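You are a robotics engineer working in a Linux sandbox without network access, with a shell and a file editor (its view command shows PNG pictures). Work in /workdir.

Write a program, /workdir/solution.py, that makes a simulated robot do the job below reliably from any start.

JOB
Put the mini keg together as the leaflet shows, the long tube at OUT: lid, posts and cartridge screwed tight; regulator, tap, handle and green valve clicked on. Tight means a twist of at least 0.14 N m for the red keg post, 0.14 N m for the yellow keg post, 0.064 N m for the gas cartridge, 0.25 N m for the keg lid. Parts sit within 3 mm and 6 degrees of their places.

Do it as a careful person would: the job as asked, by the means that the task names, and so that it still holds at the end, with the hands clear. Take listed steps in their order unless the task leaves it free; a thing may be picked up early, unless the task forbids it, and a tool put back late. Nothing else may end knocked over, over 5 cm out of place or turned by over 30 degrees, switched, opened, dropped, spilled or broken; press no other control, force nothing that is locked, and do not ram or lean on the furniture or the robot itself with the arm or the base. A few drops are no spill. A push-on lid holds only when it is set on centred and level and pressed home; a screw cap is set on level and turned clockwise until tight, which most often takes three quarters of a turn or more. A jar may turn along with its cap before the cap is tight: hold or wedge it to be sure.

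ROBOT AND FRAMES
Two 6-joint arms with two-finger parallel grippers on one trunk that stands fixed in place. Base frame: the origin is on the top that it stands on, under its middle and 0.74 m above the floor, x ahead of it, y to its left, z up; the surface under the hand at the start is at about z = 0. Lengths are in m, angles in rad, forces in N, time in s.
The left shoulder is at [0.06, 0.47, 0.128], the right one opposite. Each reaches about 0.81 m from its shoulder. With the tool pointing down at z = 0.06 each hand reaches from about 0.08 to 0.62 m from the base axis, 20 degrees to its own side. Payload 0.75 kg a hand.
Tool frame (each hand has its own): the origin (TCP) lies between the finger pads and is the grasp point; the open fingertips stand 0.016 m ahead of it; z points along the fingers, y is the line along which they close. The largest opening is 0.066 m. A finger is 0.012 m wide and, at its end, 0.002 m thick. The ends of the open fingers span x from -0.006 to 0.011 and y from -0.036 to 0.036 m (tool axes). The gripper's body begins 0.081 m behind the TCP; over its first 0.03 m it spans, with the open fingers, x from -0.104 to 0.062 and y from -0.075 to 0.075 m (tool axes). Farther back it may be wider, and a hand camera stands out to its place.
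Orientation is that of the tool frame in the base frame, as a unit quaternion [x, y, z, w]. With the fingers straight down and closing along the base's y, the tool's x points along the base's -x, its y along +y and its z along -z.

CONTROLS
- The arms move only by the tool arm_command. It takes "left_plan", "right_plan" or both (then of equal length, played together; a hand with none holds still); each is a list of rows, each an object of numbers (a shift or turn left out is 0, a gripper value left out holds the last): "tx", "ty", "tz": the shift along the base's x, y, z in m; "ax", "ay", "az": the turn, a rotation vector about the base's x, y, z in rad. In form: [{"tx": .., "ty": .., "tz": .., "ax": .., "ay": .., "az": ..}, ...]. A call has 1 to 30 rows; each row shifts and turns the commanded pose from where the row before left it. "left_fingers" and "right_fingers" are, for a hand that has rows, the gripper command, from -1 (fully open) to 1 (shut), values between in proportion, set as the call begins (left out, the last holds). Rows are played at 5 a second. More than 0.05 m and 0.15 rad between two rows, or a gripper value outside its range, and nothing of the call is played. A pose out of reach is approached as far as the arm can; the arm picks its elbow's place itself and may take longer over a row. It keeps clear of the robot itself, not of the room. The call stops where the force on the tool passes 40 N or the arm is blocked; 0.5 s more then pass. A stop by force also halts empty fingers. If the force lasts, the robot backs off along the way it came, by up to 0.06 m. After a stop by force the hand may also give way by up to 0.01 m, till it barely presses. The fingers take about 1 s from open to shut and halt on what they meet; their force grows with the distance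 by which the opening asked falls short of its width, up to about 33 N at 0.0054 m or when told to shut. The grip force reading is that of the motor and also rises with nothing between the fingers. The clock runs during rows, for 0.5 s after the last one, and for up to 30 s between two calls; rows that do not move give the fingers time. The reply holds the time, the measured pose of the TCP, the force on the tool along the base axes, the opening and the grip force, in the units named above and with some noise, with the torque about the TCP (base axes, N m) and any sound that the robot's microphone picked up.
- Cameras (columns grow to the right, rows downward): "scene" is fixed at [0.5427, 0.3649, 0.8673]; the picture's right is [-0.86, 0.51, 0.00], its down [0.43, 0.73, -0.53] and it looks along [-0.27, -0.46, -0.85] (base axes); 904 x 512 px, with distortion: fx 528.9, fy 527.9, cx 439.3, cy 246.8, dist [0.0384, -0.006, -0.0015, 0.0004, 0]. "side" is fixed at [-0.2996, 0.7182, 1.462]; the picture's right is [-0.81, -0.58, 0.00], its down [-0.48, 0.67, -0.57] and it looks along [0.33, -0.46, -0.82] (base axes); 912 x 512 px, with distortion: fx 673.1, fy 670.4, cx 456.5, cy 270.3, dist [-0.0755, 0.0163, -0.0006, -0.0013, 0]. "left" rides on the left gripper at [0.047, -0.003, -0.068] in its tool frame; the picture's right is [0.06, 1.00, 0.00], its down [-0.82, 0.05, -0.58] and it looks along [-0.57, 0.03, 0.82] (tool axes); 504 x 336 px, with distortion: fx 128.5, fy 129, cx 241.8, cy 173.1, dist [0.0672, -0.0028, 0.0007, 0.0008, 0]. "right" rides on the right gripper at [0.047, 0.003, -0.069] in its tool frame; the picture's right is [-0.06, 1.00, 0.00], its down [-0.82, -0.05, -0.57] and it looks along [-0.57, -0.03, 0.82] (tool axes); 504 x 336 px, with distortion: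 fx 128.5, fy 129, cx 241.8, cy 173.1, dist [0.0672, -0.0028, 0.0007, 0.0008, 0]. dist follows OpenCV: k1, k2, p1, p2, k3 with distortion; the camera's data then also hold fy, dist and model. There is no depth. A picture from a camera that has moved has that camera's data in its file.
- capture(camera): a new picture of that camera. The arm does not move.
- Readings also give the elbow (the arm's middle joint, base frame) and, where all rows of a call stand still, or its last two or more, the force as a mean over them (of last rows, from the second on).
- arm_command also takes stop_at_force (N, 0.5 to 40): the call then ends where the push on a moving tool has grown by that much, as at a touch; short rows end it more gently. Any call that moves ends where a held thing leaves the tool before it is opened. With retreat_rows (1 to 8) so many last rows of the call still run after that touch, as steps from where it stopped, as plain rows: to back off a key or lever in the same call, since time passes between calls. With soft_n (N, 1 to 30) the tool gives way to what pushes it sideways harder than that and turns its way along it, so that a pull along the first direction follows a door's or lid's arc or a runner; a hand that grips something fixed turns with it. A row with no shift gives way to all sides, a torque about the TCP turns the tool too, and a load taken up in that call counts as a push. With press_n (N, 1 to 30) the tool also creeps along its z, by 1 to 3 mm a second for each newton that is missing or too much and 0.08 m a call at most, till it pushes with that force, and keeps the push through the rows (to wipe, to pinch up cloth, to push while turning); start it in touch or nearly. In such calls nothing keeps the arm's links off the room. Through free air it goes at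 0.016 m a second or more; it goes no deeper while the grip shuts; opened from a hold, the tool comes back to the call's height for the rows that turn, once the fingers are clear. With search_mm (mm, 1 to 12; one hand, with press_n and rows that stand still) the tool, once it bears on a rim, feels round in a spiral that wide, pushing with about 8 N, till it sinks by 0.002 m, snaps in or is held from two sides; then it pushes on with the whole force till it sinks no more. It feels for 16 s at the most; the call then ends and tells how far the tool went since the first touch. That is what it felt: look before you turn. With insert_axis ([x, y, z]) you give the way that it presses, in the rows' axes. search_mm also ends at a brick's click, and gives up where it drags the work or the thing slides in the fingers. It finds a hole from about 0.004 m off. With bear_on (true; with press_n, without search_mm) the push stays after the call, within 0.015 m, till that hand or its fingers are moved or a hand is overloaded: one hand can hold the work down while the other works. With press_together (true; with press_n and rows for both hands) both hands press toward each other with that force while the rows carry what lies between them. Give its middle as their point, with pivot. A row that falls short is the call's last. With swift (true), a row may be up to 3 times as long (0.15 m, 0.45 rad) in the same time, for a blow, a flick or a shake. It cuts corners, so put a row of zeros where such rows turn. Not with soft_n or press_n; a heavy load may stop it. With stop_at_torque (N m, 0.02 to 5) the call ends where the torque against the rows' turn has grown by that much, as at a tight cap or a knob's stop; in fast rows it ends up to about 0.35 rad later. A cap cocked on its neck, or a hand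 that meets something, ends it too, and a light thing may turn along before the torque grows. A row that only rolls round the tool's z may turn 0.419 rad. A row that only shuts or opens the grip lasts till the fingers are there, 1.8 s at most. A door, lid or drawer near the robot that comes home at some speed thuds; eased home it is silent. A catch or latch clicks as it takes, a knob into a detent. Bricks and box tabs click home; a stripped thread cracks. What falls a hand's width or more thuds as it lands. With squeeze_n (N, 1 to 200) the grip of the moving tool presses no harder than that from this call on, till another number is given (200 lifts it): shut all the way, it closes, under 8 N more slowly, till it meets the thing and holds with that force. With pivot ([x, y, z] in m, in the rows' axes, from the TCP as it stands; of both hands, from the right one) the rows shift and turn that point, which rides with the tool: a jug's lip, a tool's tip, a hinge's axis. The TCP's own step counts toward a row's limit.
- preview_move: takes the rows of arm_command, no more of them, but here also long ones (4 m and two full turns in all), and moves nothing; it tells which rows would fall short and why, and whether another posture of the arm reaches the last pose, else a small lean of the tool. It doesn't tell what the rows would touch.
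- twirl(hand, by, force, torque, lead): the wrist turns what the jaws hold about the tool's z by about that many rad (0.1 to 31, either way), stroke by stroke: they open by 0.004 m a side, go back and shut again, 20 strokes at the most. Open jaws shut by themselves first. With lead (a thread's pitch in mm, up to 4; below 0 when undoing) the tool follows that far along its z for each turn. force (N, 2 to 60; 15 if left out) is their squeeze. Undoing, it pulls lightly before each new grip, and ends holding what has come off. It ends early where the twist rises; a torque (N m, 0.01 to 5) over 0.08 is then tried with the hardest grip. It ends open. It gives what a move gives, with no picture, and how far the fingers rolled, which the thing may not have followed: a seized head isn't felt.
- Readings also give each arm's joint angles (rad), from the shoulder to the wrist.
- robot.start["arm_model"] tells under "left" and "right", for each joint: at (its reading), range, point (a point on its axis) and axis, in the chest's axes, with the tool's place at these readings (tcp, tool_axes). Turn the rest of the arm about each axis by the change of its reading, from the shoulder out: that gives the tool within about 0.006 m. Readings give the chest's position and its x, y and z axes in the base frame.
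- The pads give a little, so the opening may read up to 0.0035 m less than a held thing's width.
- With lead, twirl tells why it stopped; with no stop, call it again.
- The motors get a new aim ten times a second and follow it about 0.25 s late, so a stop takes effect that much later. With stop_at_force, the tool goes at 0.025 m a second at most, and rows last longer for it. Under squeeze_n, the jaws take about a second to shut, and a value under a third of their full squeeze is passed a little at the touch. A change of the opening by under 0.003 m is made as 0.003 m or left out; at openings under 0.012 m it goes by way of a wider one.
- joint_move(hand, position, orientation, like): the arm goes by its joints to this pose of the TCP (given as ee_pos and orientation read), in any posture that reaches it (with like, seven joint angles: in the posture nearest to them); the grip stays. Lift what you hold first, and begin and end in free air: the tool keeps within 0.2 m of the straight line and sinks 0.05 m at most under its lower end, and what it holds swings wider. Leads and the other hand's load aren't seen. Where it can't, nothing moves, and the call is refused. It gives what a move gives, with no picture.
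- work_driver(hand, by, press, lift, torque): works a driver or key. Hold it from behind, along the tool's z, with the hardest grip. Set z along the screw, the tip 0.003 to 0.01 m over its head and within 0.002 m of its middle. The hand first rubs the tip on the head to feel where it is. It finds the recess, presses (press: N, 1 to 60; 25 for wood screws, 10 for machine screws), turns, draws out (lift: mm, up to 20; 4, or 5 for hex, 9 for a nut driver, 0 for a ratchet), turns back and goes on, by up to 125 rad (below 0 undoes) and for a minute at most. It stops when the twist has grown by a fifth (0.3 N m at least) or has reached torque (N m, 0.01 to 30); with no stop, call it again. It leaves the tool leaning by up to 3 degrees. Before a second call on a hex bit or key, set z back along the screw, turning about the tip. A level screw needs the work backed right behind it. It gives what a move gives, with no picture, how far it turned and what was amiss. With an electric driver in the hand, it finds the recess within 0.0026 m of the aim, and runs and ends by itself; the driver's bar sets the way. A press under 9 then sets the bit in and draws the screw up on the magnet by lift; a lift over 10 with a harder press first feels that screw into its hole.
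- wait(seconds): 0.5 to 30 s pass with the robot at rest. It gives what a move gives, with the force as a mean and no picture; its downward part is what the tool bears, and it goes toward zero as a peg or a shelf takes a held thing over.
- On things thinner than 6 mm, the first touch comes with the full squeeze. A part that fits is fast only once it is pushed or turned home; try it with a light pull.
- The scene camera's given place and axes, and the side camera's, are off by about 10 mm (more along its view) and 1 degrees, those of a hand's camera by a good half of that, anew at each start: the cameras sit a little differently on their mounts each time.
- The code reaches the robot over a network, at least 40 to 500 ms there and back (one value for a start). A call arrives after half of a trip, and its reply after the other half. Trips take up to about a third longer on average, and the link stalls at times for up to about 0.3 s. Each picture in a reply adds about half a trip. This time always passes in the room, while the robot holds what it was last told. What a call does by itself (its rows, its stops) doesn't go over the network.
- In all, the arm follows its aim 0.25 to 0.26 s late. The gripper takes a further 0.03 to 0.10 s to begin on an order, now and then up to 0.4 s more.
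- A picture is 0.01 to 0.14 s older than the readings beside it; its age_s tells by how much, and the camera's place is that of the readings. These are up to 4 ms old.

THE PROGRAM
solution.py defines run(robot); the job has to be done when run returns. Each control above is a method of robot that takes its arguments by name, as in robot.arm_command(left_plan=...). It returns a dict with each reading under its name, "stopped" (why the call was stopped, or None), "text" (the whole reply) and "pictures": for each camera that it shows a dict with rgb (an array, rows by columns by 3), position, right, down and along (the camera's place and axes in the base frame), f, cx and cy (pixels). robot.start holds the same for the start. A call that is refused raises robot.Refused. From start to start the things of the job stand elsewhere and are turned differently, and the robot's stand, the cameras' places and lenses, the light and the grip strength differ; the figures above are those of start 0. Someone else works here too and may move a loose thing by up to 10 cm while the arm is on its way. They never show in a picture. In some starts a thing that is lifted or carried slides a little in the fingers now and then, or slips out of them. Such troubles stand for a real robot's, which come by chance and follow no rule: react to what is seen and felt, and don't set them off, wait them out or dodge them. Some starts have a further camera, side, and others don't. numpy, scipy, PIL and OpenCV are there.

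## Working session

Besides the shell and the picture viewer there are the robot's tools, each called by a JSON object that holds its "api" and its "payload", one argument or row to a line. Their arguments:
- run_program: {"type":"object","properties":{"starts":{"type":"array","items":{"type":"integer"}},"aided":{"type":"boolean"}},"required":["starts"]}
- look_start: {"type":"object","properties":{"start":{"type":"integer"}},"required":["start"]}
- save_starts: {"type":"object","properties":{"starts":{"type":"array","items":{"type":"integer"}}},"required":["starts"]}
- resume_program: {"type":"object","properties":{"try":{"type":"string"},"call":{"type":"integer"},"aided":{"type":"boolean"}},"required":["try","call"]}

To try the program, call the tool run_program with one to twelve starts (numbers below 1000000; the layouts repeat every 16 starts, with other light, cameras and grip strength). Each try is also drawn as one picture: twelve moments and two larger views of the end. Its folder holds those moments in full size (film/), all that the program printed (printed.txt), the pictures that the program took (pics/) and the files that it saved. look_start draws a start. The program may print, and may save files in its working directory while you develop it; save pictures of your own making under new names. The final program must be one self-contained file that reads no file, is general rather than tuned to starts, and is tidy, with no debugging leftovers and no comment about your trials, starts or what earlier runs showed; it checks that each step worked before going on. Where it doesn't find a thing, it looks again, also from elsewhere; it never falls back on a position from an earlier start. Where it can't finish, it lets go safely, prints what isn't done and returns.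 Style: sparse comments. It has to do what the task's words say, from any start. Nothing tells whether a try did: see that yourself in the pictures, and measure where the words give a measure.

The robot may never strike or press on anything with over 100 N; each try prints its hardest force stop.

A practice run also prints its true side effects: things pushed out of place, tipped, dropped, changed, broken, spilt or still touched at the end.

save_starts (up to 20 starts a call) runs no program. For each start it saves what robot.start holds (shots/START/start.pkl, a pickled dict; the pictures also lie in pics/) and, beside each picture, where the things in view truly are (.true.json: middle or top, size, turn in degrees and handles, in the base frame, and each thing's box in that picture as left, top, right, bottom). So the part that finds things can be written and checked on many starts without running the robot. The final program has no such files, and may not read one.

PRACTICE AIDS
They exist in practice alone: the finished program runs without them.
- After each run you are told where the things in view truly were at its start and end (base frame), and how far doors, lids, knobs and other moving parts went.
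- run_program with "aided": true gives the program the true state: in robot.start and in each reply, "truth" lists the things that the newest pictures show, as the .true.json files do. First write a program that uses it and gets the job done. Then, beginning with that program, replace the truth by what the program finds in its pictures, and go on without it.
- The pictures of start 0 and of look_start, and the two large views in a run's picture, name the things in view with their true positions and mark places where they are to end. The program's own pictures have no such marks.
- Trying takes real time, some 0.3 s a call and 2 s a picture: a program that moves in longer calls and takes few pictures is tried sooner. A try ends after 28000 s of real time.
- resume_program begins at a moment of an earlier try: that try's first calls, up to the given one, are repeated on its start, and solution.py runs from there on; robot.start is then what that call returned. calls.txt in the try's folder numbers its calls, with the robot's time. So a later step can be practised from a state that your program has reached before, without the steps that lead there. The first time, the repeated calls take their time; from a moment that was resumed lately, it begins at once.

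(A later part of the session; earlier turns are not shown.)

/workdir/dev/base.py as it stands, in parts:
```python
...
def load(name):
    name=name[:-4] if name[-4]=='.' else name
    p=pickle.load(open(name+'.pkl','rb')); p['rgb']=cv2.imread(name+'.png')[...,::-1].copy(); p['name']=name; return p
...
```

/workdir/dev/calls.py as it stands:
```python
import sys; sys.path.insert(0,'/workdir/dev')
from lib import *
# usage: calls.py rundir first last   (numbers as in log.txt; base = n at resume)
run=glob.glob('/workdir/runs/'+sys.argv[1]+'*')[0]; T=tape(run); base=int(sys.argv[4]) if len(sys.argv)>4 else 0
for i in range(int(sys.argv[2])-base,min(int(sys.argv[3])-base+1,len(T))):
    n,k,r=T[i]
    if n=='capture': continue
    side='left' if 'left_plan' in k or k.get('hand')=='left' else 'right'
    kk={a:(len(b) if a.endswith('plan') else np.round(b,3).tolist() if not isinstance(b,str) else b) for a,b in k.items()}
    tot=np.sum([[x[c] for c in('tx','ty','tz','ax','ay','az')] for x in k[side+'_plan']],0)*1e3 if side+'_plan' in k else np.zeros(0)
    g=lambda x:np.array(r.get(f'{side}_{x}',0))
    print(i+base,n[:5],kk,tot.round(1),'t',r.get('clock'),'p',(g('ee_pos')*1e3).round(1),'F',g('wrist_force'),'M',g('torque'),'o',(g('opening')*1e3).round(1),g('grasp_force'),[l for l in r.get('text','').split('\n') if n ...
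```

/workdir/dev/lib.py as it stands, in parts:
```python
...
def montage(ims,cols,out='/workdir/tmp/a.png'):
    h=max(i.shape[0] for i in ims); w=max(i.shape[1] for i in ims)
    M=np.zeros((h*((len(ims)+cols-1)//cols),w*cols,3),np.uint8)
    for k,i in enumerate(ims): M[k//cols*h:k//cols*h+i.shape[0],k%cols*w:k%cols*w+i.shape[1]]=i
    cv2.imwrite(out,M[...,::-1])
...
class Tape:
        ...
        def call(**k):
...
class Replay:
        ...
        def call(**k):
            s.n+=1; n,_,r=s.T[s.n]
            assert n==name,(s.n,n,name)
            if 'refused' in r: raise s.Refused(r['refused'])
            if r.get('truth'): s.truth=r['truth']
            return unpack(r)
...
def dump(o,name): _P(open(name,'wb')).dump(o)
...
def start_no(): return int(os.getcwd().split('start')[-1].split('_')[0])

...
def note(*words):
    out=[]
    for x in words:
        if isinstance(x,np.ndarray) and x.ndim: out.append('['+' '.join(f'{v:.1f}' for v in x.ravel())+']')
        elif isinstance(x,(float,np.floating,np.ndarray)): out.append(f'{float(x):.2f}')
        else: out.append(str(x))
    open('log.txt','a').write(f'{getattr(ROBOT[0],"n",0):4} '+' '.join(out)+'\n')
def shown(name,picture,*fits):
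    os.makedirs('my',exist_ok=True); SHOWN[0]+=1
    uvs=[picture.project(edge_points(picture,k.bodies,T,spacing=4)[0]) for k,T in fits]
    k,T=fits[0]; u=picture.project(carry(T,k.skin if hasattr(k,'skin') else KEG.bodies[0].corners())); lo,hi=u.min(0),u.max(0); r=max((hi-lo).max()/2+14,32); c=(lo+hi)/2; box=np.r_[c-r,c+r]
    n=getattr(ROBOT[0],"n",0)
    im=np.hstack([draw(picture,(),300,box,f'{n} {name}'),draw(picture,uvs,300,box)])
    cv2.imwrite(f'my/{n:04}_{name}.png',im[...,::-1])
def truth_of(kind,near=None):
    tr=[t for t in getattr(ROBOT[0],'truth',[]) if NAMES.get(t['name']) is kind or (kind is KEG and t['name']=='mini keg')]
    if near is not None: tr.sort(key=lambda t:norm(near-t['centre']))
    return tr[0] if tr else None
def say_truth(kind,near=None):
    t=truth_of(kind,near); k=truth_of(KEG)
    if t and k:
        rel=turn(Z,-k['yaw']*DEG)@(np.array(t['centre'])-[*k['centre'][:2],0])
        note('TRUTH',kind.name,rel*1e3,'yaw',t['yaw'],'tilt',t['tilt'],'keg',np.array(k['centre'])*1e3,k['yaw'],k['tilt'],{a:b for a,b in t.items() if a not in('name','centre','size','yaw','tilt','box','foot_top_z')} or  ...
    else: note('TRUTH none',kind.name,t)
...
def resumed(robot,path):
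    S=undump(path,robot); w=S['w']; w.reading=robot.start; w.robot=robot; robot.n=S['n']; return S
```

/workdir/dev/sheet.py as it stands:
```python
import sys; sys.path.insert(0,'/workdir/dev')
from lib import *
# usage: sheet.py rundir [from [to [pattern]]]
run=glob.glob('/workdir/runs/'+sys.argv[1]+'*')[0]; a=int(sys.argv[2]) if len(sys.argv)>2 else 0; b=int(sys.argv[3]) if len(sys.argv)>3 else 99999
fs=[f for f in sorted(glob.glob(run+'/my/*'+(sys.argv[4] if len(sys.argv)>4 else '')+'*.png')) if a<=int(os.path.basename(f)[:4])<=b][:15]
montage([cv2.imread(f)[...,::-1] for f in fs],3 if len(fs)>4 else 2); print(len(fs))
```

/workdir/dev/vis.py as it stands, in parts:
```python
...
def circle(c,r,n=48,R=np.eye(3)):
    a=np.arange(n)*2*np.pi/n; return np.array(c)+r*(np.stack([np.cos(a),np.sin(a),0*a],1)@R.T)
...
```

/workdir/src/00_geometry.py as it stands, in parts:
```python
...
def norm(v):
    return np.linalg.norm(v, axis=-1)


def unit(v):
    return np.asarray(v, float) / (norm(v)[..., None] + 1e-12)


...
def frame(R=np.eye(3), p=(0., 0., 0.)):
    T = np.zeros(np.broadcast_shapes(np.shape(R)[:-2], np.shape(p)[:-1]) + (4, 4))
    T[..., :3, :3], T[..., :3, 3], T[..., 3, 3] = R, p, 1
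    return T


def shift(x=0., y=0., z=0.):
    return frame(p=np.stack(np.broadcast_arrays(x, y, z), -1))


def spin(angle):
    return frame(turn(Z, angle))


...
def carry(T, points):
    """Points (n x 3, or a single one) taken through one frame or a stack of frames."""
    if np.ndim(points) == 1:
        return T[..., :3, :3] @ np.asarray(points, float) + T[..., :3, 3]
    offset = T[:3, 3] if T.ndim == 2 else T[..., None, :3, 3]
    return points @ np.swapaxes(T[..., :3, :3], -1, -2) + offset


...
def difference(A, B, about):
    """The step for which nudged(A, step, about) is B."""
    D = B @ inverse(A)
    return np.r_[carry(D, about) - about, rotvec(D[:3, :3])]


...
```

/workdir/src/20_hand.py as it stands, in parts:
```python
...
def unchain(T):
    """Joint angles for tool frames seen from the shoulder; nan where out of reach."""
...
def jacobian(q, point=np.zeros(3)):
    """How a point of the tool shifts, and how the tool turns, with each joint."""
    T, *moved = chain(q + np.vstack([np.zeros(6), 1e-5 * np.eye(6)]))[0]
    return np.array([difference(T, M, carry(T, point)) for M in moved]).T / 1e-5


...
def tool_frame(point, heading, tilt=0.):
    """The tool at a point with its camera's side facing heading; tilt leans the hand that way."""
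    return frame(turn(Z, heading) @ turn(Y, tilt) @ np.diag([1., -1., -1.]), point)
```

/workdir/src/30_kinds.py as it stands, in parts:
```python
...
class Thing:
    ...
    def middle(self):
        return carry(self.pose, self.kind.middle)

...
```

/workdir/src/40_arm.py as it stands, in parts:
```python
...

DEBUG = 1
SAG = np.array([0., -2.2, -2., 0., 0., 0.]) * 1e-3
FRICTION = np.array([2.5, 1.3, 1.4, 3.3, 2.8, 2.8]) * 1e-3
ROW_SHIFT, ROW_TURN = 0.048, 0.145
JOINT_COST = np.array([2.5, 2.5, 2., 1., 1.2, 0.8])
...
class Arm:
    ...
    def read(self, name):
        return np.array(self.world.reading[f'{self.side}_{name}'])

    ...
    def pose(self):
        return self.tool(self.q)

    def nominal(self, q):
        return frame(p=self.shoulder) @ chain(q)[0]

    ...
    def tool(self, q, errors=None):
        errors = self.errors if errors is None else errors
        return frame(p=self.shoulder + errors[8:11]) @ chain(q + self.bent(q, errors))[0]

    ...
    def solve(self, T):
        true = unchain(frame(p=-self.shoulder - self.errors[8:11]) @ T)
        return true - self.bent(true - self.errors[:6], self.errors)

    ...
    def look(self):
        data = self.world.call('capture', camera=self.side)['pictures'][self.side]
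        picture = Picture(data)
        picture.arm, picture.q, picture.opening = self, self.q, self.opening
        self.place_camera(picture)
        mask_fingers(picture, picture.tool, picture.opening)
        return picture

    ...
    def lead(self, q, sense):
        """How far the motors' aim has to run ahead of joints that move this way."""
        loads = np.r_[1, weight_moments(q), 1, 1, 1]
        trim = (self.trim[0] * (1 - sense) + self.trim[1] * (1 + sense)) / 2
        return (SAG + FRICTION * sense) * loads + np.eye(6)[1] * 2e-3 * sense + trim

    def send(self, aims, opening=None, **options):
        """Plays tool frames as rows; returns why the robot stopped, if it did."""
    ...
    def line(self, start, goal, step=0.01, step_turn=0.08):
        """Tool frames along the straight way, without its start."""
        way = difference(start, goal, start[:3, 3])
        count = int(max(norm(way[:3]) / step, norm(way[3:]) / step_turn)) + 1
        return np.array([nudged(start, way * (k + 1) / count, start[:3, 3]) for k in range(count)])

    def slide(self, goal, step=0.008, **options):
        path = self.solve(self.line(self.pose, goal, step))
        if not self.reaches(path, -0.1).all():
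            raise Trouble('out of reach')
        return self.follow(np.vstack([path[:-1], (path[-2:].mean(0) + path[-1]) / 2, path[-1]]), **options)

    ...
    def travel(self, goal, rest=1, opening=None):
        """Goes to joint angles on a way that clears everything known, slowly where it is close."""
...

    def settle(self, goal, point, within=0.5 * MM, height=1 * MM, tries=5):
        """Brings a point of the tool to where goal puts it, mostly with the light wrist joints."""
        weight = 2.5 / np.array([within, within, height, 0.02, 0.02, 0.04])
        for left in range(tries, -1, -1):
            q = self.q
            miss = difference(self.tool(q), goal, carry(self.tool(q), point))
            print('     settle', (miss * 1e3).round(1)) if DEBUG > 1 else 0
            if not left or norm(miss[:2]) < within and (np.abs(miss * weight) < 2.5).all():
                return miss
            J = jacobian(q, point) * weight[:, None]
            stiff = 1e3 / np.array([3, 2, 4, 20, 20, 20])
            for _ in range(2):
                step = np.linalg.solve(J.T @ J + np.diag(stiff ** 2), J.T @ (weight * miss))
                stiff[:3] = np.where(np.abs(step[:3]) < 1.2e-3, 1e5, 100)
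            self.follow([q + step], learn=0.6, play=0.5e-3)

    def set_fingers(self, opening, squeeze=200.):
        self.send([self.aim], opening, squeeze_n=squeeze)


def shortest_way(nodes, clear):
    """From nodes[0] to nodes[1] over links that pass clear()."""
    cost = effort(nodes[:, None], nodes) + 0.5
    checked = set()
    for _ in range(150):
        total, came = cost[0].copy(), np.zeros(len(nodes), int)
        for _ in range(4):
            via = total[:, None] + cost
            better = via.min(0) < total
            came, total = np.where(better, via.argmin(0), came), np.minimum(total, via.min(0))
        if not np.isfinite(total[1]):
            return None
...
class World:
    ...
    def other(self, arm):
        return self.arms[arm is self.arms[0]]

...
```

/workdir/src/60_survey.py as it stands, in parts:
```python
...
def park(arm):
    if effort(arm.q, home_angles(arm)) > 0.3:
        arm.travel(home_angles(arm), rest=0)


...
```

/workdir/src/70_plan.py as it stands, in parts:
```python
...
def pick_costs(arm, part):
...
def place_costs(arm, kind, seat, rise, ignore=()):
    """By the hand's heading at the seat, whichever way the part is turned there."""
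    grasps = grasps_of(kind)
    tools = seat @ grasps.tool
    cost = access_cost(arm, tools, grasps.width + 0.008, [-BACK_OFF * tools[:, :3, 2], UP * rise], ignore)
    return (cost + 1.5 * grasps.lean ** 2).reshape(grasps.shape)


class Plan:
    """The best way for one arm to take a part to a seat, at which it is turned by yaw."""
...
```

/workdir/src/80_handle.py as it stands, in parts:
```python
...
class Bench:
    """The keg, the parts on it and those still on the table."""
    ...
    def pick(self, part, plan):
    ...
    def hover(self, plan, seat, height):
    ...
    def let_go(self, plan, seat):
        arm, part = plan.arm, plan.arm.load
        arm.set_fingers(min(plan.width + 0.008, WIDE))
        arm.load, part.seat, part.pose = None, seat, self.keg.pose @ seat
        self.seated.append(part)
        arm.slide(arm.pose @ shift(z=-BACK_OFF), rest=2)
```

```bash
cd /workdir; sed -i "s/            print('     settle', (miss \* 1e3).round(1)) if DEBUG > 1 else 0/            note('   settle', miss * 1e3) if DEBUG > 1 else 0/; s/^DEBUG = 1/DEBUG = 2/" src/40_arm.py
cat > solution.py <<'E'
import sys; sys.path.insert(0,'/workdir/dev')
from lib import *
@guarded
def run(robot):
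    S=resumed(robot,f'/workdir/tmp/scene{start_no()}.pkl'); w=S['w']; keg=S['keg']; parts=S['parts']
    B=Bench(w,keg); get=lambda k:[p for p in parts if p.kind is k][0]
    for kind,z,rim,lift in ((GASKET,112,14,13),(LID,118,8,0)):
        p=get(kind); seat=shift(z=z*MM)
        plan=min([Plan(a,pick_costs(a,p),place_costs(a,kind,keg.pose@seat@shift(z=lift*MM),0.02,[p]),kind,HEADINGS*0) for a in w.arms],key=lambda p:p.cost)
        arm=plan.arm; seat=seat@spin(plan.yaw); note(kind.name,arm.side,plan.cost,plan.lean/DEG,plan.depth*1e3)
        for k in range(3):
            try: B.pick(p,plan); break
            except Stopped: arm.load=None; arm.set_fingers(plan.opening)
        say_truth(kind)
        goal=B.hover(plan,seat,(rim+3)*MM)
        low=shift(z=-(rim+3-lift)*MM)@goal
        arm.slide(low,step=0.004,rest=2); note('down',difference(low,arm.pose,arm.pose[:3,3])*1e3,arm.read('wrist_force'))
        B.aim(plan,seat,0); say_truth(kind)
        if kind is LID:
            dump(dict(w=w,keg=keg,parts=parts,B=B,n=robot.n,plan=plan,seat=seat),'state0.pkl')
            for k in range(2):
                r=w.call('twirl',hand=arm.side,by=6.3,force=20,torque=0.35,lead=3); note(r['text'].split('\n')[-3:])
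                B.aim(plan,seat,0); say_truth(kind)
            arm.aim=arm.nominal(arm.q)
        B.let_go(plan,seat)
        pic=arm.look(); shown('after',pic,(kind,p.pose)); say_truth(kind)
    dump(dict(w=w,keg=keg,parts=parts,B=B,n=robot.n),'state.pkl')
E
```

```text
(no output)
```

{"api": "resume_program", "payload": {
  "try": "010_start24",
  "call": 90,
  "aided": true
}}

```text
start 24: the program ran to its end; ended at 220 s after 38 calls; force stops 0; side effects: none; picture: runs/015_start24/film.png
truly, at the start (base frame, m): mini keg middle [0.298, -0.06, 0.063], turned -90.0 degrees; short dip tube middle [0.382, 0.252, 0.018], turned 178.0 degrees; long dip tube middle [0.398, 0.204, 0.057], turned -90.0 degrees; poppet valve middle [0.455, 0.159, 0.013], turned -173.0 degrees; poppet valve middle [0.22, 0.249, 0.013], turned -154.0 degrees; lid gasket middle [0.111, -0.182, 0.003], turned 105.0 degrees; keg lid middle [0.403, -0.304, 0.007], turned -91.0 degrees; relief valve middle [0.42, -0.031, 0.009], turned 125.0 degrees; red keg post middle [0.33, 0.116, 0.013], turned -22.0 degrees; yellow keg post middle [0.175, -0.091, 0.013], turned 109.0 degrees; gas regulator middle [0.279, 0.265, 0.014], turned 32.0 degrees; tap coupler middle [0.401, -0.401, 0.01], turned -153.0 degrees; tap handle middle [0.234, -0.264, 0.011], turned -38.0 degrees; gas cartridge middle [0.132, 0.214, 0.009], turned 161.0 degrees; valve block middle [0.428, -0.2, 0.008], turned -90.0 degrees; cartridge block middle [0.218, 0.15, 0.015], turned -90.0 degrees
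truly, at the end (base frame, m): mini keg middle [0.298, -0.06, 0.063], turned -90.0 degrees; short dip tube middle [0.382, 0.252, 0.018], turned 178.0 degrees; long dip tube middle [0.398, 0.204, 0.057], turned -90.0 degrees; poppet valve middle [0.455, 0.159, 0.013], turned -173.0 degrees; poppet valve middle [0.22, 0.249, 0.013], turned -154.0 degrees; lid gasket middle [0.298, -0.059, 0.122], turned 135.0 degrees; keg lid middle [0.409, -0.299, 0.007], turned -92.0 degrees; relief valve middle [0.42, -0.031, 0.009], turned 125.0 degrees; red keg post middle [0.33, 0.116, 0.013], turned -22.0 degrees; yellow keg post middle [0.175, -0.091, 0.013], turned 109.0 degrees; gas regulator middle [0.279, 0.265, 0.014], turned 32.0 degrees; tap coupler middle [0.401, -0.401, 0.01], turned -153.0 degrees; tap handle middle [0.234, -0.264, 0.011], turned -38.0 degrees; gas cartridge middle [0.132, 0.214, 0.009], turned 161.0 degrees; valve block middle [0.428, -0.2, 0.008], turned -90.0 degrees; keg leaflet middle [0.587, -0.06, 0.133], turned -90.0 degrees
  [stop] 128 arm_command stopped in row 5 (right hand): the held thing left the tool; the commanded pose is now the measured one
EXC Stopped('stopped in row 5 (right hand): the held thing left the tool; the commanded pose is now the measured one')
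```

```bash
cd /workdir; cat runs/015*/log.txt; python3 dev/sheet.py 015 112
```

```text
  90 gasket right 1.94 0.00 13.50
  92 pick fit 0.77 [0.1 -0.7 -0.6 -0.5 0.1 -0.5]
  94 pick fit 0.76 [0.0 0.0 -0.1 -1.2 -0.2 -0.3]
  94    settle [-0.1 -0.7 -1.6 -6.7 -0.5 0.9]
  95    settle [0.2 0.3 -1.0 -4.1 -1.2 0.8]
  96    settle [0.3 -0.5 -1.0 -1.3 -1.6 -0.7]
  97    settle [0.2 -0.8 -0.6 -4.6 -0.8 -0.6]
  98    settle [0.2 -0.7 -0.5 -4.4 -0.8 -0.6]
  99 shut [0.2 -0.7 -0.5 -4.4 -0.8 -0.6] 5.40 7.60 17.20
 101 held 0.56 5.40 [-0.4 -0.2 0.1 2.0 -57.1 -2.5]
 101 TRUTH gasket [122.0 -187.0 36.0] yaw 105.00 tilt 0 keg [298.0 -60.0 63.0] -90.00 0 
 103 load 0.56 [-0.3 -0.2 -0.2 -4.7 -7.7 -2.6] [0.6 0.4 1.0 23.0 31.8 27.3]
 103 keg 0.68 [0.2 0.3 -0.2 -4.9 4.7 0.0] [0.1 0.2 0.2 4.5 4.7 3.4]
 105 load 0.57 [-0.0 -0.1 -0.2 1.5 -24.1 0.0] [0.6 0.4 1.0 23.9 31.8 27.3]
 105 keg 0.67 [0.6 0.4 -0.1 -2.9 3.0 -5.2] [0.1 0.1 0.2 4.2 4.2 3.2]
 105    settle [-0.2 0.0 -4.6 10.5 19.9 -4.3]
 106    settle [1.0 0.2 -0.4 7.0 0.6 1.4]
 107    settle [-0.4 -0.2 0.5 1.6 3.9 0.0]
 108    settle [0.7 -0.8 0.4 -2.4 -1.8 -7.4]
 109    settle [-0.5 0.7 0.3 5.3 3.9 -3.3]
 110    settle [-0.5 0.8 0.3 6.6 5.2 -1.0]
 110 hover [-0.5 0.8 0.3 6.6 5.2 -1.0]
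 111 down [0.8 -0.2 0.9 -0.4 -1.4 -0.4] [2.4 2.1 1.9]
 112 load 0.67 [-0.0 -0.0 0.5 1.9 -26.6 0.9] [0.6 0.4 1.0 22.0 31.7 27.3]
 112 keg 0.65 [0.2 0.2 -0.0 2.9 2.0 -3.9] [0.1 0.1 0.2 3.4 3.8 2.8]
 112 TRUTH gasket [-1.0 1.0 128.0] yaw 134.00 tilt 5 keg [298.0 -60.0 63.0] -90.00 0 
 115 TRUTH gasket [-1.0 0.0 122.0] yaw 135.00 tilt 16 keg [298.0 -60.0 63.0] -90.00 0 
 115 lid right 0.28 0.00 11.00
 117 pick fit 0.67 [0.5 -0.8 -1.0 0.1 0.1 -0.0]
 119 pick fit 0.64 [-0.0 0.0 0.2 0.5 0.4 -0.4]
 119    settle [0.7 -0.4 -1.7 1.6 0.3 1.7]
 120    settle [0.9 -0.3 -1.5 2.0 -0.4 1.7]
 121    settle [-0.0 -0.5 -0.8 7.6 6.6 -1.2]
 122    settle [0.7 -1.2 -0.8 -2.5 1.5 -1.1]
 123    settle [0.6 -0.7 -0.7 0.4 2.4 -1.7]
 124    settle [-0.4 -0.0 -0.7 6.6 8.1 -0.7]
 125 shut [-0.4 -0.0 -0.7 6.6 8.1 -0.7] 53.40 53.60 32.30
 127 held 0.60 53.40 [0.5 -0.3 -1.4 -14.0 38.4 0.3]
 127 TRUTH lid [244.0 102.0 39.0] yaw -91.00 tilt 1 keg [298.0 -60.0 63.0] -90.00 0 
 128 Traceback (most recent call last):
  File "/workdir/dev/lib.py", line 121, in run
    try: f(robot)
         ~^^^^^^^
  File "solution.py", line 15, in run
    goal=B.hover(plan,seat,(rim+3)*MM)
  File "/workdir/src/80_handle.py", line 90, in hover
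    arm.travel(arm.solve(self.keg.pose @ seat @ shift(z=height + 0.012) @ inverse(arm.grip)), 2)
    ~~~~~~~~~~^^^^^^^^^^^^^^^^^^^^^^^^^^^^^^^^^^^^^^^^^^^^^^^^^^^^^^^^^^^^^^^^^^^^^^^^^^^^^^^^^^
  File "/workdir/src/40_arm.py", line 179, in travel
    self.follow(path, rest, opening=opening)
    ~~~~~~~~~~~^^^^^^^^^^^^^^^^^^^^^^^^^^^^^
  File "/workdir/src/40_arm.py", line 133, in follow
    raise Stopped(stopped)
lib.Stopped: stopped in row 5 (right hand): the held thing left the tool; the commanded pose is now the measured one

5
```

```bash
cd /workdir; python3 dev/calls.py 015 125 128 90; sed -i 's/^DEBUG = 2/DEBUG = 1/' src/40_arm.py
cat > solution.py <<'E'
import sys; sys.path.insert(0,'/workdir/dev')
from lib import *
@guarded
def run(robot):
    S=resumed(robot,f'/workdir/tmp/scene{start_no()}.pkl'); w=S['w']; keg=S['keg']; parts=S['parts']
    B=Bench(w,keg); get=lambda k:[p for p in parts if p.kind is k][0]
    kind=LID; p=get(kind); seat=shift(z=.118)
    plan=min([Plan(a,pick_costs(a,p),place_costs(a,kind,keg.pose@seat,0.02,[p]),kind,HEADINGS*0) for a in w.arms],key=lambda p:p.cost)
    arm=plan.arm; G=plan.tool
    for sq,dz in ((200,0),(200,3),(15,3),(200,0)):
        kind.squeeze=float(sq); plan.tool=G@shift(z=dz*MM)
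        note('==',sq,dz)
        try:
            B.pick(p,plan)
            for k in range(6):
                w.call('wait',seconds=1.); pic=arm.look(); t=truth_of(kind); note(w.reading['clock'],np.array(t['centre'])*1e3,t['tilt'],arm.pose[2,3]*1e3,arm.opening*1e3,arm.read('grasp_force'))
            shown('hold',pic,(kind,pic.tool@arm.grip))
            arm.slide(shift(z=-.033)@arm.pose)
        except Stopped: note('lost')
        arm.load=None; arm.set_fingers(plan.opening); pic=arm.look(); p.pose=frame(p=np.r_[truth_of(kind)['centre'][:2],0])@frame(p.pose[:3,:3])
E
```

```text
125 arm_c {'right_plan': 1, 'squeeze_n': 200.0, 'right_fingers': 1.0} [ 0. -0.  0.  0.  0.  0.] t 215.7 p [ 406.6 -301.8   19. ] F [ 0.6 -0.3 -0.5] M [-0.13  0.09  0.01] o 53.4 32.3 ["right joints allow a turn about the tool's z of: [2.618, -3.491]"]
126 arm_c {'right_plan': 8} [ 0.4  0.5 40.5 13.5 -0.3 -1. ] t 217.9 p [ 403.9 -302.5   51.2] F [ 0.9  0.5 -5.3] M [ 0.   -0.13  0.  ] o 53.4 32.6 ["right joints allow a turn about the tool's z of: [2.618, -3.316]"]
128 arm_c {'right_plan': 25} [-115.3  251.9   99.6   -2.2  -74.  1559. ] t 220.0 p [ 416.  -297.9  178.9] F [-0.8  0.7 -2.6] M [-0.01 -0.1   0.02] o 11.4 0.1 ["right joints allow a turn about the tool's z of: [2.618, -3.316]", 'stopped in row 5 (right hand): the held thing left the tool; the commanded pose is now the measured one']
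```

{"api": "resume_program", "payload": {
  "try": "010_start24",
  "call": 90,
  "aided": true
}}

```text
start 24: the program ran to its end; ended at 273 s after 105 calls; force stops 0; side effects: none; picture: runs/016_start24/film.png
truly, at the start (base frame, m): mini keg middle [0.298, -0.06, 0.063], turned -90.0 degrees; short dip tube middle [0.382, 0.252, 0.018], turned 178.0 degrees; long dip tube middle [0.398, 0.204, 0.057], turned -90.0 degrees; poppet valve middle [0.455, 0.159, 0.013], turned -173.0 degrees; poppet valve middle [0.22, 0.249, 0.013], turned -154.0 degrees; lid gasket middle [0.111, -0.182, 0.003], turned 105.0 degrees; keg lid middle [0.403, -0.304, 0.007], turned -91.0 degrees; relief valve middle [0.42, -0.031, 0.009], turned 125.0 degrees; red keg post middle [0.33, 0.116, 0.013], turned -22.0 degrees; yellow keg post middle [0.175, -0.091, 0.013], turned 109.0 degrees; gas regulator middle [0.279, 0.265, 0.014], turned 32.0 degrees; tap coupler middle [0.401, -0.401, 0.01], turned -153.0 degrees; tap handle middle [0.234, -0.264, 0.011], turned -38.0 degrees; gas cartridge middle [0.132, 0.214, 0.009], turned 161.0 degrees; valve block middle [0.428, -0.2, 0.008], turned -90.0 degrees; cartridge block middle [0.218, 0.15, 0.015], turned -90.0 degrees
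truly, at the end (base frame, m): mini keg middle [0.298, -0.06, 0.063], turned -90.0 degrees; short dip tube middle [0.382, 0.252, 0.018], turned 178.0 degrees; long dip tube middle [0.398, 0.204, 0.057], turned -90.0 degrees; poppet valve middle [0.455, 0.159, 0.013], turned -173.0 degrees; poppet valve middle [0.22, 0.249, 0.013], turned -154.0 degrees; lid gasket middle [0.111, -0.182, 0.003], turned 105.0 degrees; keg lid middle [0.398, -0.302, 0.007], turned -90.0 degrees; relief valve middle [0.42, -0.031, 0.009], turned 125.0 degrees; red keg post middle [0.33, 0.116, 0.013], turned -22.0 degrees; yellow keg post middle [0.175, -0.091, 0.013], turned 109.0 degrees; gas regulator middle [0.279, 0.265, 0.014], turned 32.0 degrees; tap coupler middle [0.401, -0.401, 0.01], turned -153.0 degrees; tap handle middle [0.234, -0.264, 0.011], turned -38.0 degrees; gas cartridge middle [0.132, 0.214, 0.009], turned 161.0 degrees; valve block middle [0.428, -0.2, 0.008], turned -90.0 degrees; keg leaflet middle [0.587, -0.06, 0.133], turned -90.0 degrees
```

```bash
cd /workdir; grep -v "pick fit" runs/016*/log.txt
```

```text
  90 == 200 0
  98 shut [-0.3 0.2 -1.0 -0.7 5.3 -2.5] 53.40 53.60 32.50
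 100 held 0.56 53.40 [0.7 -0.3 -1.3 -6.9 38.5 0.1]
 102 184.10 [401.0 -305.0 40.0] 1 53.23 53.40 32.40
 104 185.80 [402.0 -305.0 40.0] 0 53.69 53.40 32.60
 106 187.50 [402.0 -305.0 41.0] 0 54.13 53.40 33.00
 108 189.20 [402.0 -305.0 41.0] 0 54.58 53.40 32.70
 110 190.80 [402.0 -305.0 42.0] 0 55.04 53.40 32.30
 112 192.50 [402.0 -305.0 42.0] 0 55.31 53.40 32.00
 115 == 200 3
 125 shut [1.0 0.1 -0.8 2.2 0.1 -3.2] 53.40 53.60 33.10
 127 held 0.56 53.40 [0.7 -0.2 -1.4 -5.3 42.1 0.1]
 129 210.10 [400.0 -304.0 39.0] 1 49.82 53.40 33.20
 131 211.80 [401.0 -304.0 39.0] 1 50.28 53.40 33.00
 133 213.40 [401.0 -304.0 40.0] 0 50.82 53.40 32.70
 135 215.10 [401.0 -304.0 40.0] 0 51.28 53.40 33.00
 137 216.70 [402.0 -304.0 40.0] 0 51.53 53.40 32.70
 139 218.40 [402.0 -304.0 41.0] 0 51.89 53.40 32.90
 142 == 15 3
 152 shut [0.2 -0.9 -0.9 -2.8 7.8 -5.4] 53.70 53.60 13.30
 154 held 0.58 53.70 [0.7 -0.2 -0.9 -11.8 35.1 0.2]
 156 236.10 [398.0 -305.0 40.0] 1 50.81 53.70 12.80
 158 237.80 [399.0 -305.0 40.0] 0 51.34 53.70 13.00
 160 239.40 [398.0 -304.0 41.0] 1 51.81 53.70 12.90
 162 241.10 [399.0 -304.0 41.0] 0 52.10 53.70 13.20
 164 242.70 [399.0 -304.0 42.0] 0 52.65 53.70 12.50
 166 244.50 [399.0 -304.0 42.0] 0 53.03 53.70 13.10
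 169 == 200 0
 178 shut [0.2 1.3 -0.3 2.8 1.2 -7.9] 53.40 53.60 33.20
 180 held 0.57 53.40 [0.6 -0.2 -1.4 -10.8 36.6 0.2]
 182 261.30 [397.0 -303.0 40.0] 1 53.32 53.40 32.60
 184 262.90 [397.0 -303.0 40.0] 0 53.79 53.40 33.60
 186 264.60 [397.0 -303.0 41.0] 0 53.96 53.40 32.30
 188 266.30 [397.0 -303.0 41.0] 0 54.41 53.40 33.10
 190 267.90 [398.0 -303.0 42.0] 0 54.80 53.40 33.10
 192 269.60 [398.0 -303.0 42.0] 0 55.24 53.40 33.30
```

```bash
cd /workdir; cat > solution.py <<'E'
import sys; sys.path.insert(0,'/workdir/dev')
from lib import *
@guarded
def run(robot):
    S=resumed(robot,f'/workdir/tmp/scene{start_no()}.pkl'); w=S['w']; keg=S['keg']
    out=[]
    for arm,T in ((w.arms[0],tool_frame(keg.middle+[0,-.03,.06],0.8)),(w.arms[1],tool_frame(keg.middle+[0,0,.06],2.1,0.6))):
        arm.travel(arm.solve(T),2)
        aim=unchain(frame(p=-arm.shoulder)@arm.aim); rng=np.random.default_rng(1)
        for k in range(130):
            step=rng.normal(size=6)*rng.choice([0,1.5,3,6],6)*1e-3*[.8,1.5,1,1,1,1]
            if k%5==4: step*=0
            home=aim if k==0 else home
            step-=0.15*(aim-home)*(step!=0)
            aim=aim+step; rest=int(rng.integers(0,3))
            arm.send([arm.nominal(aim)]*(1+rest))
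            out.append((arm.side,aim.copy(),rest,w.reading['clock'],arm.q,arm.read('ee_pos'),arm.read('orientation'),arm.read('joint angles')))
        park(arm)
    pickle.dump(out,open('steps.pkl','wb'))
E
```

```text
(no output)
```

{"api": "resume_program", "payload": {
  "try": "010_start24",
  "call": 90
}}

```text
start 24: the program ran to its end; ended at 449 s after 265 calls; force stops 0; side effects: none; picture: runs/017_start24/film.png
truly, at the start (base frame, m): mini keg middle [0.298, -0.06, 0.063], turned -90.0 degrees; short dip tube middle [0.382, 0.252, 0.018], turned 178.0 degrees; long dip tube middle [0.398, 0.204, 0.057], turned -90.0 degrees; poppet valve middle [0.455, 0.159, 0.013], turned -173.0 degrees; poppet valve middle [0.22, 0.249, 0.013], turned -154.0 degrees; lid gasket middle [0.111, -0.182, 0.003], turned 105.0 degrees; keg lid middle [0.403, -0.304, 0.007], turned -91.0 degrees; relief valve middle [0.42, -0.031, 0.009], turned 125.0 degrees; red keg post middle [0.33, 0.116, 0.013], turned -22.0 degrees; yellow keg post middle [0.175, -0.091, 0.013], turned 109.0 degrees; gas regulator middle [0.279, 0.265, 0.014], turned 32.0 degrees; tap coupler middle [0.401, -0.401, 0.01], turned -153.0 degrees; tap handle middle [0.234, -0.264, 0.011], turned -38.0 degrees; gas cartridge middle [0.132, 0.214, 0.009], turned 161.0 degrees; valve block middle [0.428, -0.2, 0.008], turned -90.0 degrees; cartridge block middle [0.218, 0.15, 0.015], turned -90.0 degrees
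truly, at the end (base frame, m): mini keg middle [0.298, -0.06, 0.063], turned -90.0 degrees; short dip tube middle [0.382, 0.252, 0.018], turned 178.0 degrees; long dip tube middle [0.398, 0.204, 0.057], turned -90.0 degrees; poppet valve middle [0.455, 0.159, 0.013], turned -173.0 degrees; poppet valve middle [0.22, 0.249, 0.013], turned -154.0 degrees; lid gasket middle [0.111, -0.182, 0.003], turned 105.0 degrees; keg lid middle [0.403, -0.304, 0.007], turned -91.0 degrees; relief valve middle [0.42, -0.031, 0.009], turned 125.0 degrees; red keg post middle [0.33, 0.116, 0.013], turned -22.0 degrees; yellow keg post middle [0.175, -0.091, 0.013], turned 109.0 degrees; gas regulator middle [0.279, 0.265, 0.014], turned 32.0 degrees; tap coupler middle [0.401, -0.401, 0.01], turned -153.0 degrees; tap handle middle [0.234, -0.264, 0.011], turned -38.0 degrees; gas cartridge middle [0.132, 0.214, 0.009], turned 161.0 degrees; white lead middle [0.329, 0.384, 0.003]; white plug middle [0.309, 0.481, 0.006], turned -180.0 degrees
```

```bash
cd /workdir; cat runs/017*/log.txt; cat > tmp/s1.py <<'E'
import sys; sys.path.insert(0,'/workdir/dev')
from lib import *
O=pickle.load(open(glob.glob('runs/017*/steps.pkl')[0],'rb'))
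im=np.full((6*150,1600,3),255,np.uint8)
for c,side in enumerate(('right','left')):
    o=[x for x in O if x[0]==side][:80]; A=np.array([x[1] for x in o]); Q=np.array([x[4] for x in o])
    for j in range(6):
        m=Q[:,j].mean()
        for V,col in ((A[:,j]-A[:,j].mean(),(255,0,0)),(Q[:,j]-m,(0,0,255))):
            P=np.c_[np.arange(len(V))*10+c*800,75+150*j-V*1e3*4].astype(np.int32); cv2.polylines(im,[P],False,col,1,cv2.LINE_AA)
            for p in P: cv2.circle(im,tuple(p.tolist()),2,col,-1)
    print(side,(A-Q).mean(0)*1e3)
montage([im],1)
E
python3 tmp/s1.py
```

```text
right [ -2.0681 -12.9837  -8.7141   0.2799  -1.167   -0.8802]
left [  2.0753 -16.5689  -6.085   -1.1753  -7.5108   1.9223]cat: 'runs/017*/log.txt': No such file or directory
```

View /workdir/tmp/a.png

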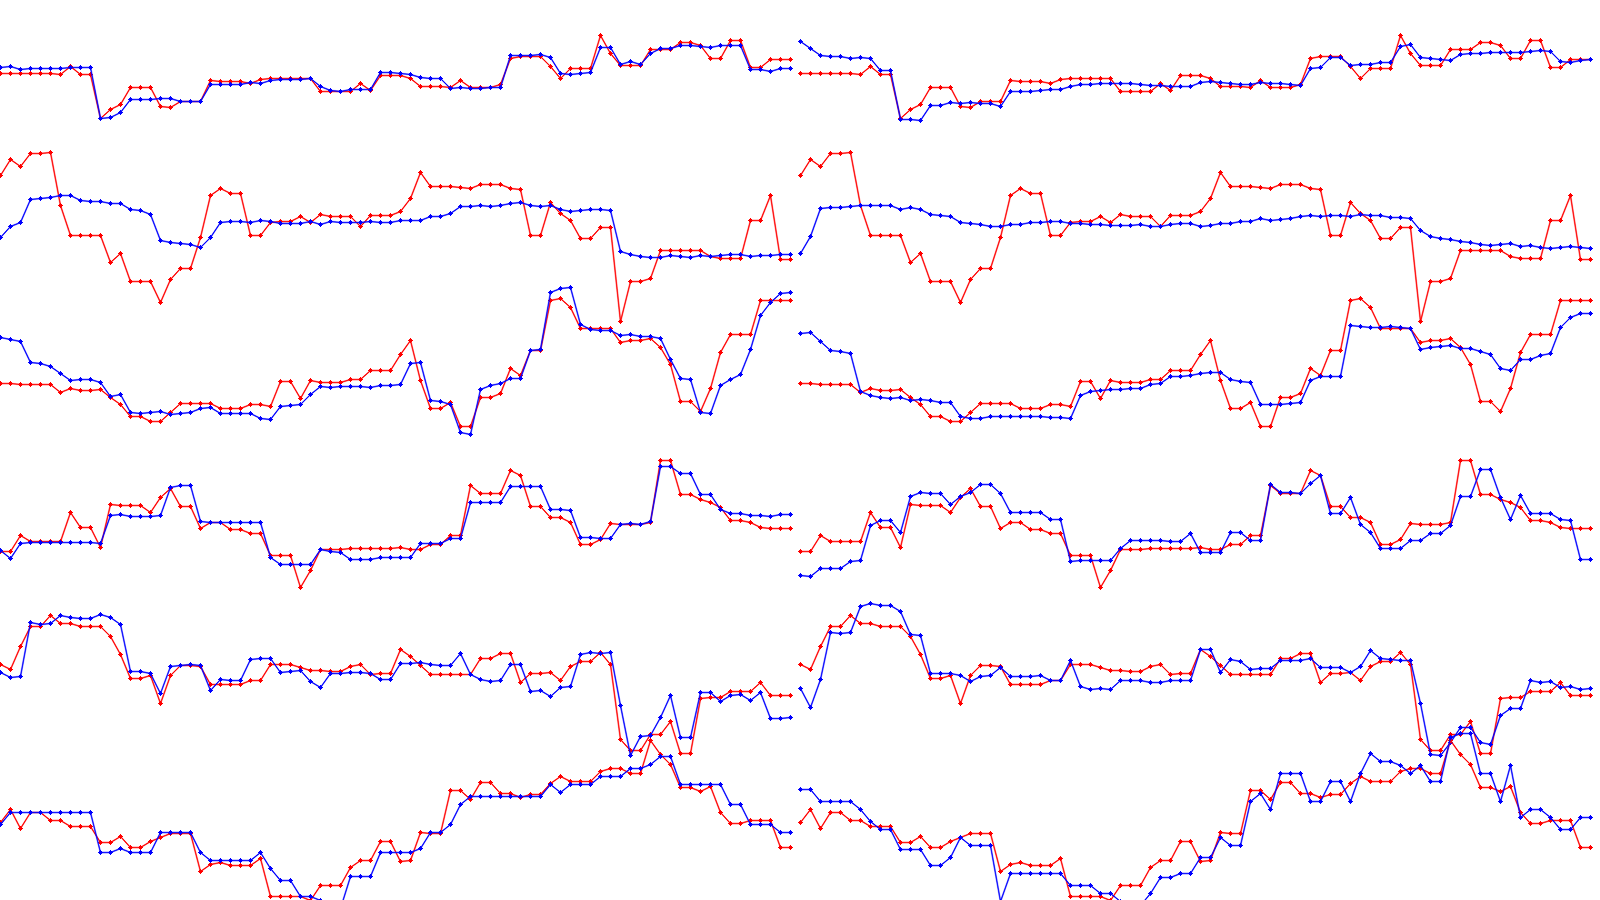

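```bash
cd /workdir; cat > tmp/s2.py <<'E'
import sys; sys.path.insert(0,'/workdir/dev')
from lib import *
O=pickle.load(open(glob.glob('runs/017*/steps.pkl')[0],'rb'))
im=np.full((2*300,1800,3),255,np.uint8)
for c,side in enumerate(('right','left')):
    o=[x for x in O if x[0]==side][8:]; A=np.array([x[1] for x in o])*1e3; Q=np.array([x[4] for x in o])*1e3; R=[x[2] for x in o]
    A-=(A-Q).mean(0)
    for j in range(6):
        e=A[1:,j]-Q[:-1,j]; d=Q[1:,j]-Q[:-1,j]; o0=np.array([150+300*j,150+300*c])
        cv2.line(im,tuple((o0+[-140,140]).tolist()),tuple((o0+[140,-140]).tolist()),(200,200,200)); cv2.line(im,tuple((o0+[-140,0]).tolist()),tuple((o0+[140,0]).tolist()),(200,200,200))
        for t in range(-10,11,5): cv2.line(im,tuple((o0+[t*10,-4]).tolist()),tuple((o0+[t*10,4]).tolist()),(100,100,100))
        for x,y,r in zip(e,d,R[1:]): cv2.circle(im,tuple((o0+np.clip(np.array([x,-y])*10,-145,145)).astype(int).tolist()),2,[(255,0,0),(0,160,0),(0,0,255)][r],-1)
    E=A-Q; print(side,E.std(0).round(1)); print(np.corrcoef(E.T).round(1))
montage([im],1)
E
python3 tmp/s2.py
```

```text
right [1.7 7.1 4.5 2.7 3.6 2.7]
[[ 1.  -0.1 -0.1 -0.1 -0.1  0.2]
 [-0.1  1.   0.2 -0.   0.1  0.1]
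 [-0.1  0.2  1.   0.1 -0.3 -0.1]
 [-0.1 -0.   0.1  1.  -0.1 -0. ]
 [-0.1  0.1 -0.3 -0.1  1.  -0. ]
 [ 0.2  0.1 -0.1 -0.  -0.   1. ]]
left [2.  7.5 3.9 3.9 3.5 3.9]
[[ 1.  -0.  -0.2 -0.2 -0.1  0.2]
 [-0.   1.   0.  -0.1  0.3  0. ]
 [-0.2  0.   1.   0.1  0.  -0.1]
 [-0.2 -0.1  0.1  1.  -0.1 -0.7]
 [-0.1  0.3  0.  -0.1  1.  -0. ]
 [ 0.2  0.  -0.1 -0.7 -0.   1. ]]
```

View /workdir/tmp/a.png

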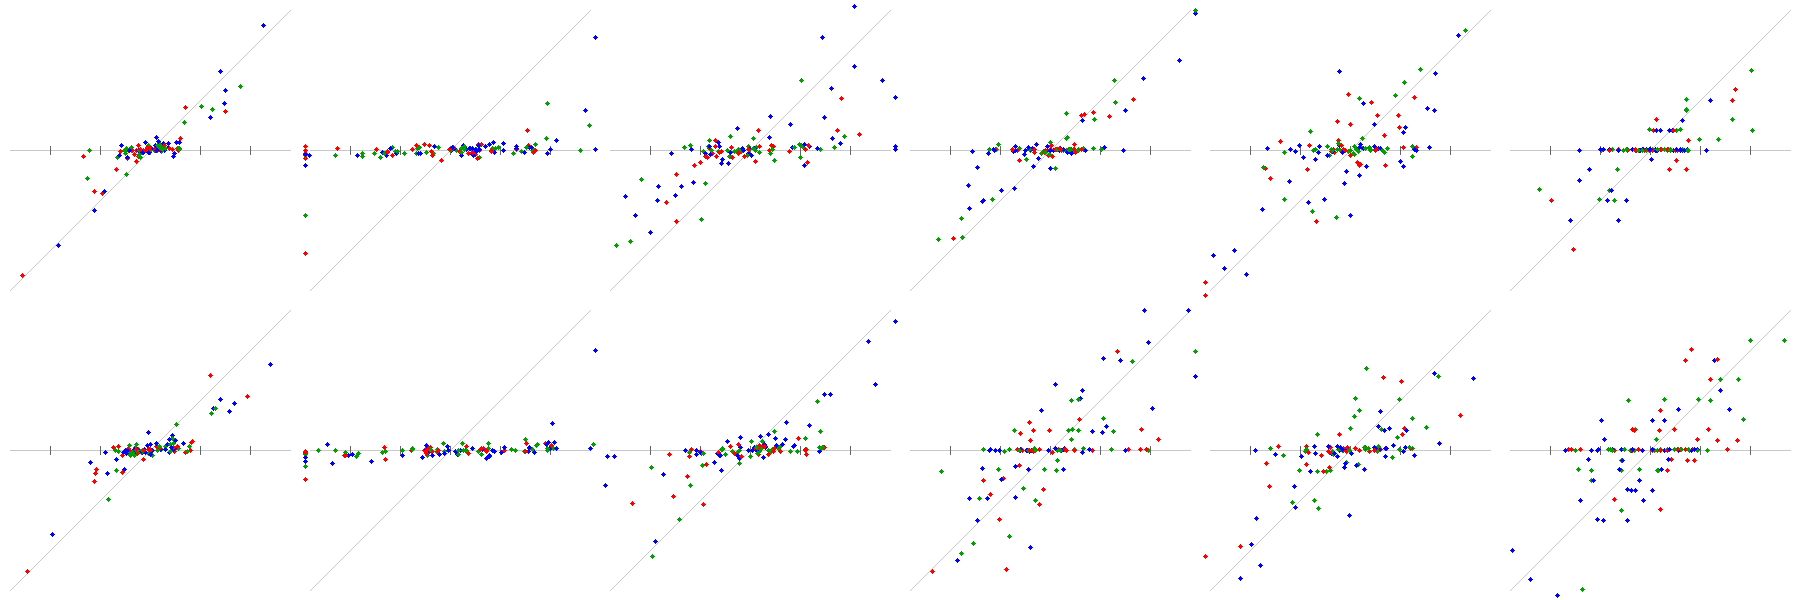

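```bash
cd /workdir; python3 - <<'E'
s=open('src/40_arm.py').read()
a=s.index("    def settle("); b=s.index("    def set_fingers")
s=s[:a]+'''    def settle(self, goal, point, within=0.5 * MM, height=1 * MM, tries=5):
        """Brings a point of the tool to where goal puts it, mostly with the light wrist joints."""
        weight = 2.5 / np.array([within, within, height, 0.02, 0.02, 0.04])
        for left in range(tries, -1, -1):
            miss = difference(self.pose, goal, carry(self.pose, point))
            note('   settle', miss * 1e3) if DEBUG > 1 else 0
            if not left or norm(miss[:2]) < within and (np.abs(miss * weight) < 2.5).all():
                return miss
            J = jacobian(self.q, point) * weight[:, None]
            step = np.linalg.solve(J.T @ J + np.diag(1 / FINE_SHARE ** 2), J.T @ (weight * miss))
            aim = unchain(frame(p=-self.shoulder) @ self.aim)
            self.send([self.nominal(aim + step * FINE_GAIN)] * 2)

'''+s[b:]
s=s.replace("ROW_SHIFT,","FINE_SHARE = np.array([2., 1.5, 2.5, 12., 12., 12.]) * 1e-3\nFINE_GAIN = np.array([1., 2., 1.2, 0.9, 0.9, 0.9])\nROW_SHIFT,",1)
s=s.replace("FRICTION = np.array([2.5, 1.3, 1.4, 3.3, 2.8, 2.8])","FRICTION = np.array([2., 1.3, 1.4, 2., 2., 2.])")
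s=s.replace('''    def set_fingers(self, opening, squeeze=200.):
        self.send([self.aim], opening, squeeze_n=squeeze)
''','''    def set_fingers(self, opening, squeeze=200.):
        self.send([self.aim], opening, squeeze_n=squeeze)

    def down(self):
        """The true vertical, in the axes of the commands."""
        q = self.q
        return unit(self.nominal(self.solve(shift(z=-MM) @ self.tool(q)))[:3, 3] - self.nominal(q)[:3, 3])

    def press(self, force, rows=1, **options):
        """Lets the robot push the tool straight down; returns its reply."""
        before = self.nominal(self.q)
        self.send([self.aim] * rows, press_n=force, insert_axis=self.down().tolist(), **options)
        self.aim = self.nominal(self.q + self.lead(self.q, 0))
        self.aim_known = False
''')
open('src/40_arm.py','w').write(s)
E
cat >> dev/lib.py <<'E'
def said(w): return [l for l in w.reading['text'].split('\n') if not l.startswith(('left','right','clock','chest'))]
def true_pose(p):
    t=truth_of(p.kind,p.middle); return frame(p=np.r_[np.array(t['centre'])[:2]-p.middle[:2],0])@p.pose
def best_plan(w,keg,p,seat,lift=0,rise=0.02,arms=None):
    yc=np.where(HEADINGS==0,0,0 if p.kind.round else 3.)
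    plan=min([Plan(a,pick_costs(a,p),place_costs(a,p.kind,keg.pose@seat@shift(z=lift),rise,[p]),p.kind,yc) for a in arms or w.arms],key=lambda p:p.cost)
    note('====',p.kind.name,plan.arm.side,'cost',plan.cost,'lean',plan.lean/DEG,'depth',plan.depth*1e3,'at',plan.point*1e3,'yaw',plan.yaw/DEG); return plan
def fetch(B,p,plan,seat,height):
    arm=plan.arm; park(B.world.other(arm))
    for k in range(4):
        try:
            B.pick(p,plan); return B.hover(plan,seat,height)
        except Stopped:
            note('LOST'); arm.load=None; arm.set_fingers(plan.opening); arm.look(); say_truth(p.kind,p.middle); p.pose=true_pose(p)
E
cat > solution.py <<'E'
import sys; sys.path.insert(0,'/workdir/dev')
from lib import *
import lib; lib.DEBUG=2
@guarded
def run(robot):
    S=resumed(robot,f'/workdir/tmp/scene{start_no()}.pkl'); w=S['w']; keg=S['keg']; parts=S['parts']
    B=Bench(w,keg); get=lambda k:[p for p in parts if p.kind is k][0]
    for kind,z,rim,lift in ((GASKET,112,14,12),(LID,118,8,0)):
        p=get(kind); seat=shift(z=z*MM); plan=best_plan(w,keg,p,seat,lift*MM); arm=plan.arm; seat=seat@spin(plan.yaw)
        aside=frame(p=unit(plan.point*[1,1,0])*0.8*MM*(kind is GASKET))
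        goal=fetch(B,p,plan,seat@aside,(rim+3)*MM)
        low=shift(z=-(rim+3-lift)*MM)@goal
        arm.slide(low,step=0.004,rest=2); note('down',difference(low,arm.pose,arm.pose[:3,3])*1e3,arm.read('wrist_force'))
        B.aim(plan,seat,0); say_truth(kind)
        if kind is LID:
            dump(dict(w=w,keg=keg,parts=parts,B=B,n=robot.n,plan=plan,seat=seat),'state0.pkl')
            for k in range(2):
                r=w.call('twirl',hand=arm.side,by=6.3,force=20,torque=0.35,lead=3); note(said(w),arm.pose[:3,3]*1e3)
                B.aim(plan,seat,0); say_truth(kind)
            arm.aim=arm.nominal(arm.q)
        B.let_go(plan,seat)
        pic=arm.look(); shown('after',pic,(kind,p.pose)); say_truth(kind)
    dump(dict(w=w,keg=keg,parts=parts,B=B,n=robot.n),'state.pkl')
E
```

```text
(no output)
```

{"api": "resume_program", "payload": {
  "try": "010_start16",
  "call": 91,
  "aided": true
}}

```text
start 16: the program ran to its end; ended at 189 s after 12 calls; force stops 4, the hardest at 54 N; side effects: none; picture: runs/018_start16/film.png
truly, at the start (base frame, m): mini keg middle [0.326, -0.062, 0.063], turned -90.0 degrees; short dip tube middle [0.519, 0.19, 0.018], turned -118.0 degrees; long dip tube middle [0.419, 0.212, 0.057], turned -100.0 degrees; poppet valve middle [0.361, 0.274, 0.013], turned -21.0 degrees; poppet valve middle [0.138, 0.19, 0.013], turned 131.0 degrees; lid gasket middle [0.328, -0.399, 0.003], turned 13.0 degrees; keg lid middle [0.258, -0.274, 0.007], turned 99.0 degrees; relief valve middle [0.459, -0.069, 0.009], turned 28.0 degrees; red keg post middle [0.312, 0.104, 0.013], turned -96.0 degrees; yellow keg post middle [0.283, -0.195, 0.013], turned 162.0 degrees; gas regulator middle [0.173, 0.004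, 0.014], turned 138.0 degrees; tap coupler middle [0.175, -0.092, 0.01], turned -13.0 degrees; tap handle middle [0.356, -0.291, 0.011], turned -148.0 degrees; gas cartridge middle [0.253, 0.101, 0.036], turned -80.0 degrees; cartridge block middle [0.253, 0.101, 0.015], turned -80.0 degrees; tube block middle [0.41, 0.159, 0.011], turned -100.0 degrees
truly, at the end (base frame, m): mini keg middle [0.326, -0.062, 0.063], turned -90.0 degrees; short dip tube middle [0.519, 0.19, 0.018], turned -118.0 degrees; long dip tube middle [0.419, 0.212, 0.057], turned -100.0 degrees; poppet valve middle [0.361, 0.274, 0.013], turned -21.0 degrees; poppet valve middle [0.138, 0.19, 0.013], turned 131.0 degrees; lid gasket middle [0.328, -0.399, 0.003], turned 13.0 degrees; keg lid middle [0.258, -0.274, 0.007], turned 99.0 degrees; relief valve middle [0.459, -0.069, 0.009], turned 28.0 degrees; red keg post middle [0.312, 0.104, 0.013], turned -96.0 degrees; yellow keg post middle [0.283, -0.195, 0.013], turned 162.0 degrees; gas regulator middle [0.173, 0.004, 0.014], turned 138.0 degrees; tap coupler middle [0.175, -0.092, 0.01], turned -13.0 degrees; tap handle middle [0.356, -0.291, 0.011], turned -148.0 degrees; gas cartridge middle [0.253, 0.101, 0.036], turned -80.0 degrees; valve block middle [0.428, -0.2, 0.008], turned -90.0 degrees; white lead middle [0.329, 0.384, 0.003]
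  [stop] 92 arm_command stopped in row 28 (right hand): the force on the tool passed its limit at 40 N (the readings are from after the stop); the commanded pose is now the measured one
  [stop] 95 arm_command stopped in row 4 (right hand): the force on the tool passed its limit at 45 N (the readings are from after the stop); the commanded pose is now the measured one
  [stop] 98 arm_command stopped in row 3 (right hand): the force on the tool passed its limit at 54 N (the readings are from after the stop); the commanded pose is now the measured one
  [stop] 101 arm_command stopped in row 4 (right hand): the force on the tool passed its limit at 47 N (the readings are from after the stop); the commanded pose is now the measured one
EXC ValueError('matmul: Input operand 1 does not have enough dimensions (has 0, gufunc core with signature (n?,k),(k,m?)->(n?,m?) requires 1)')
```

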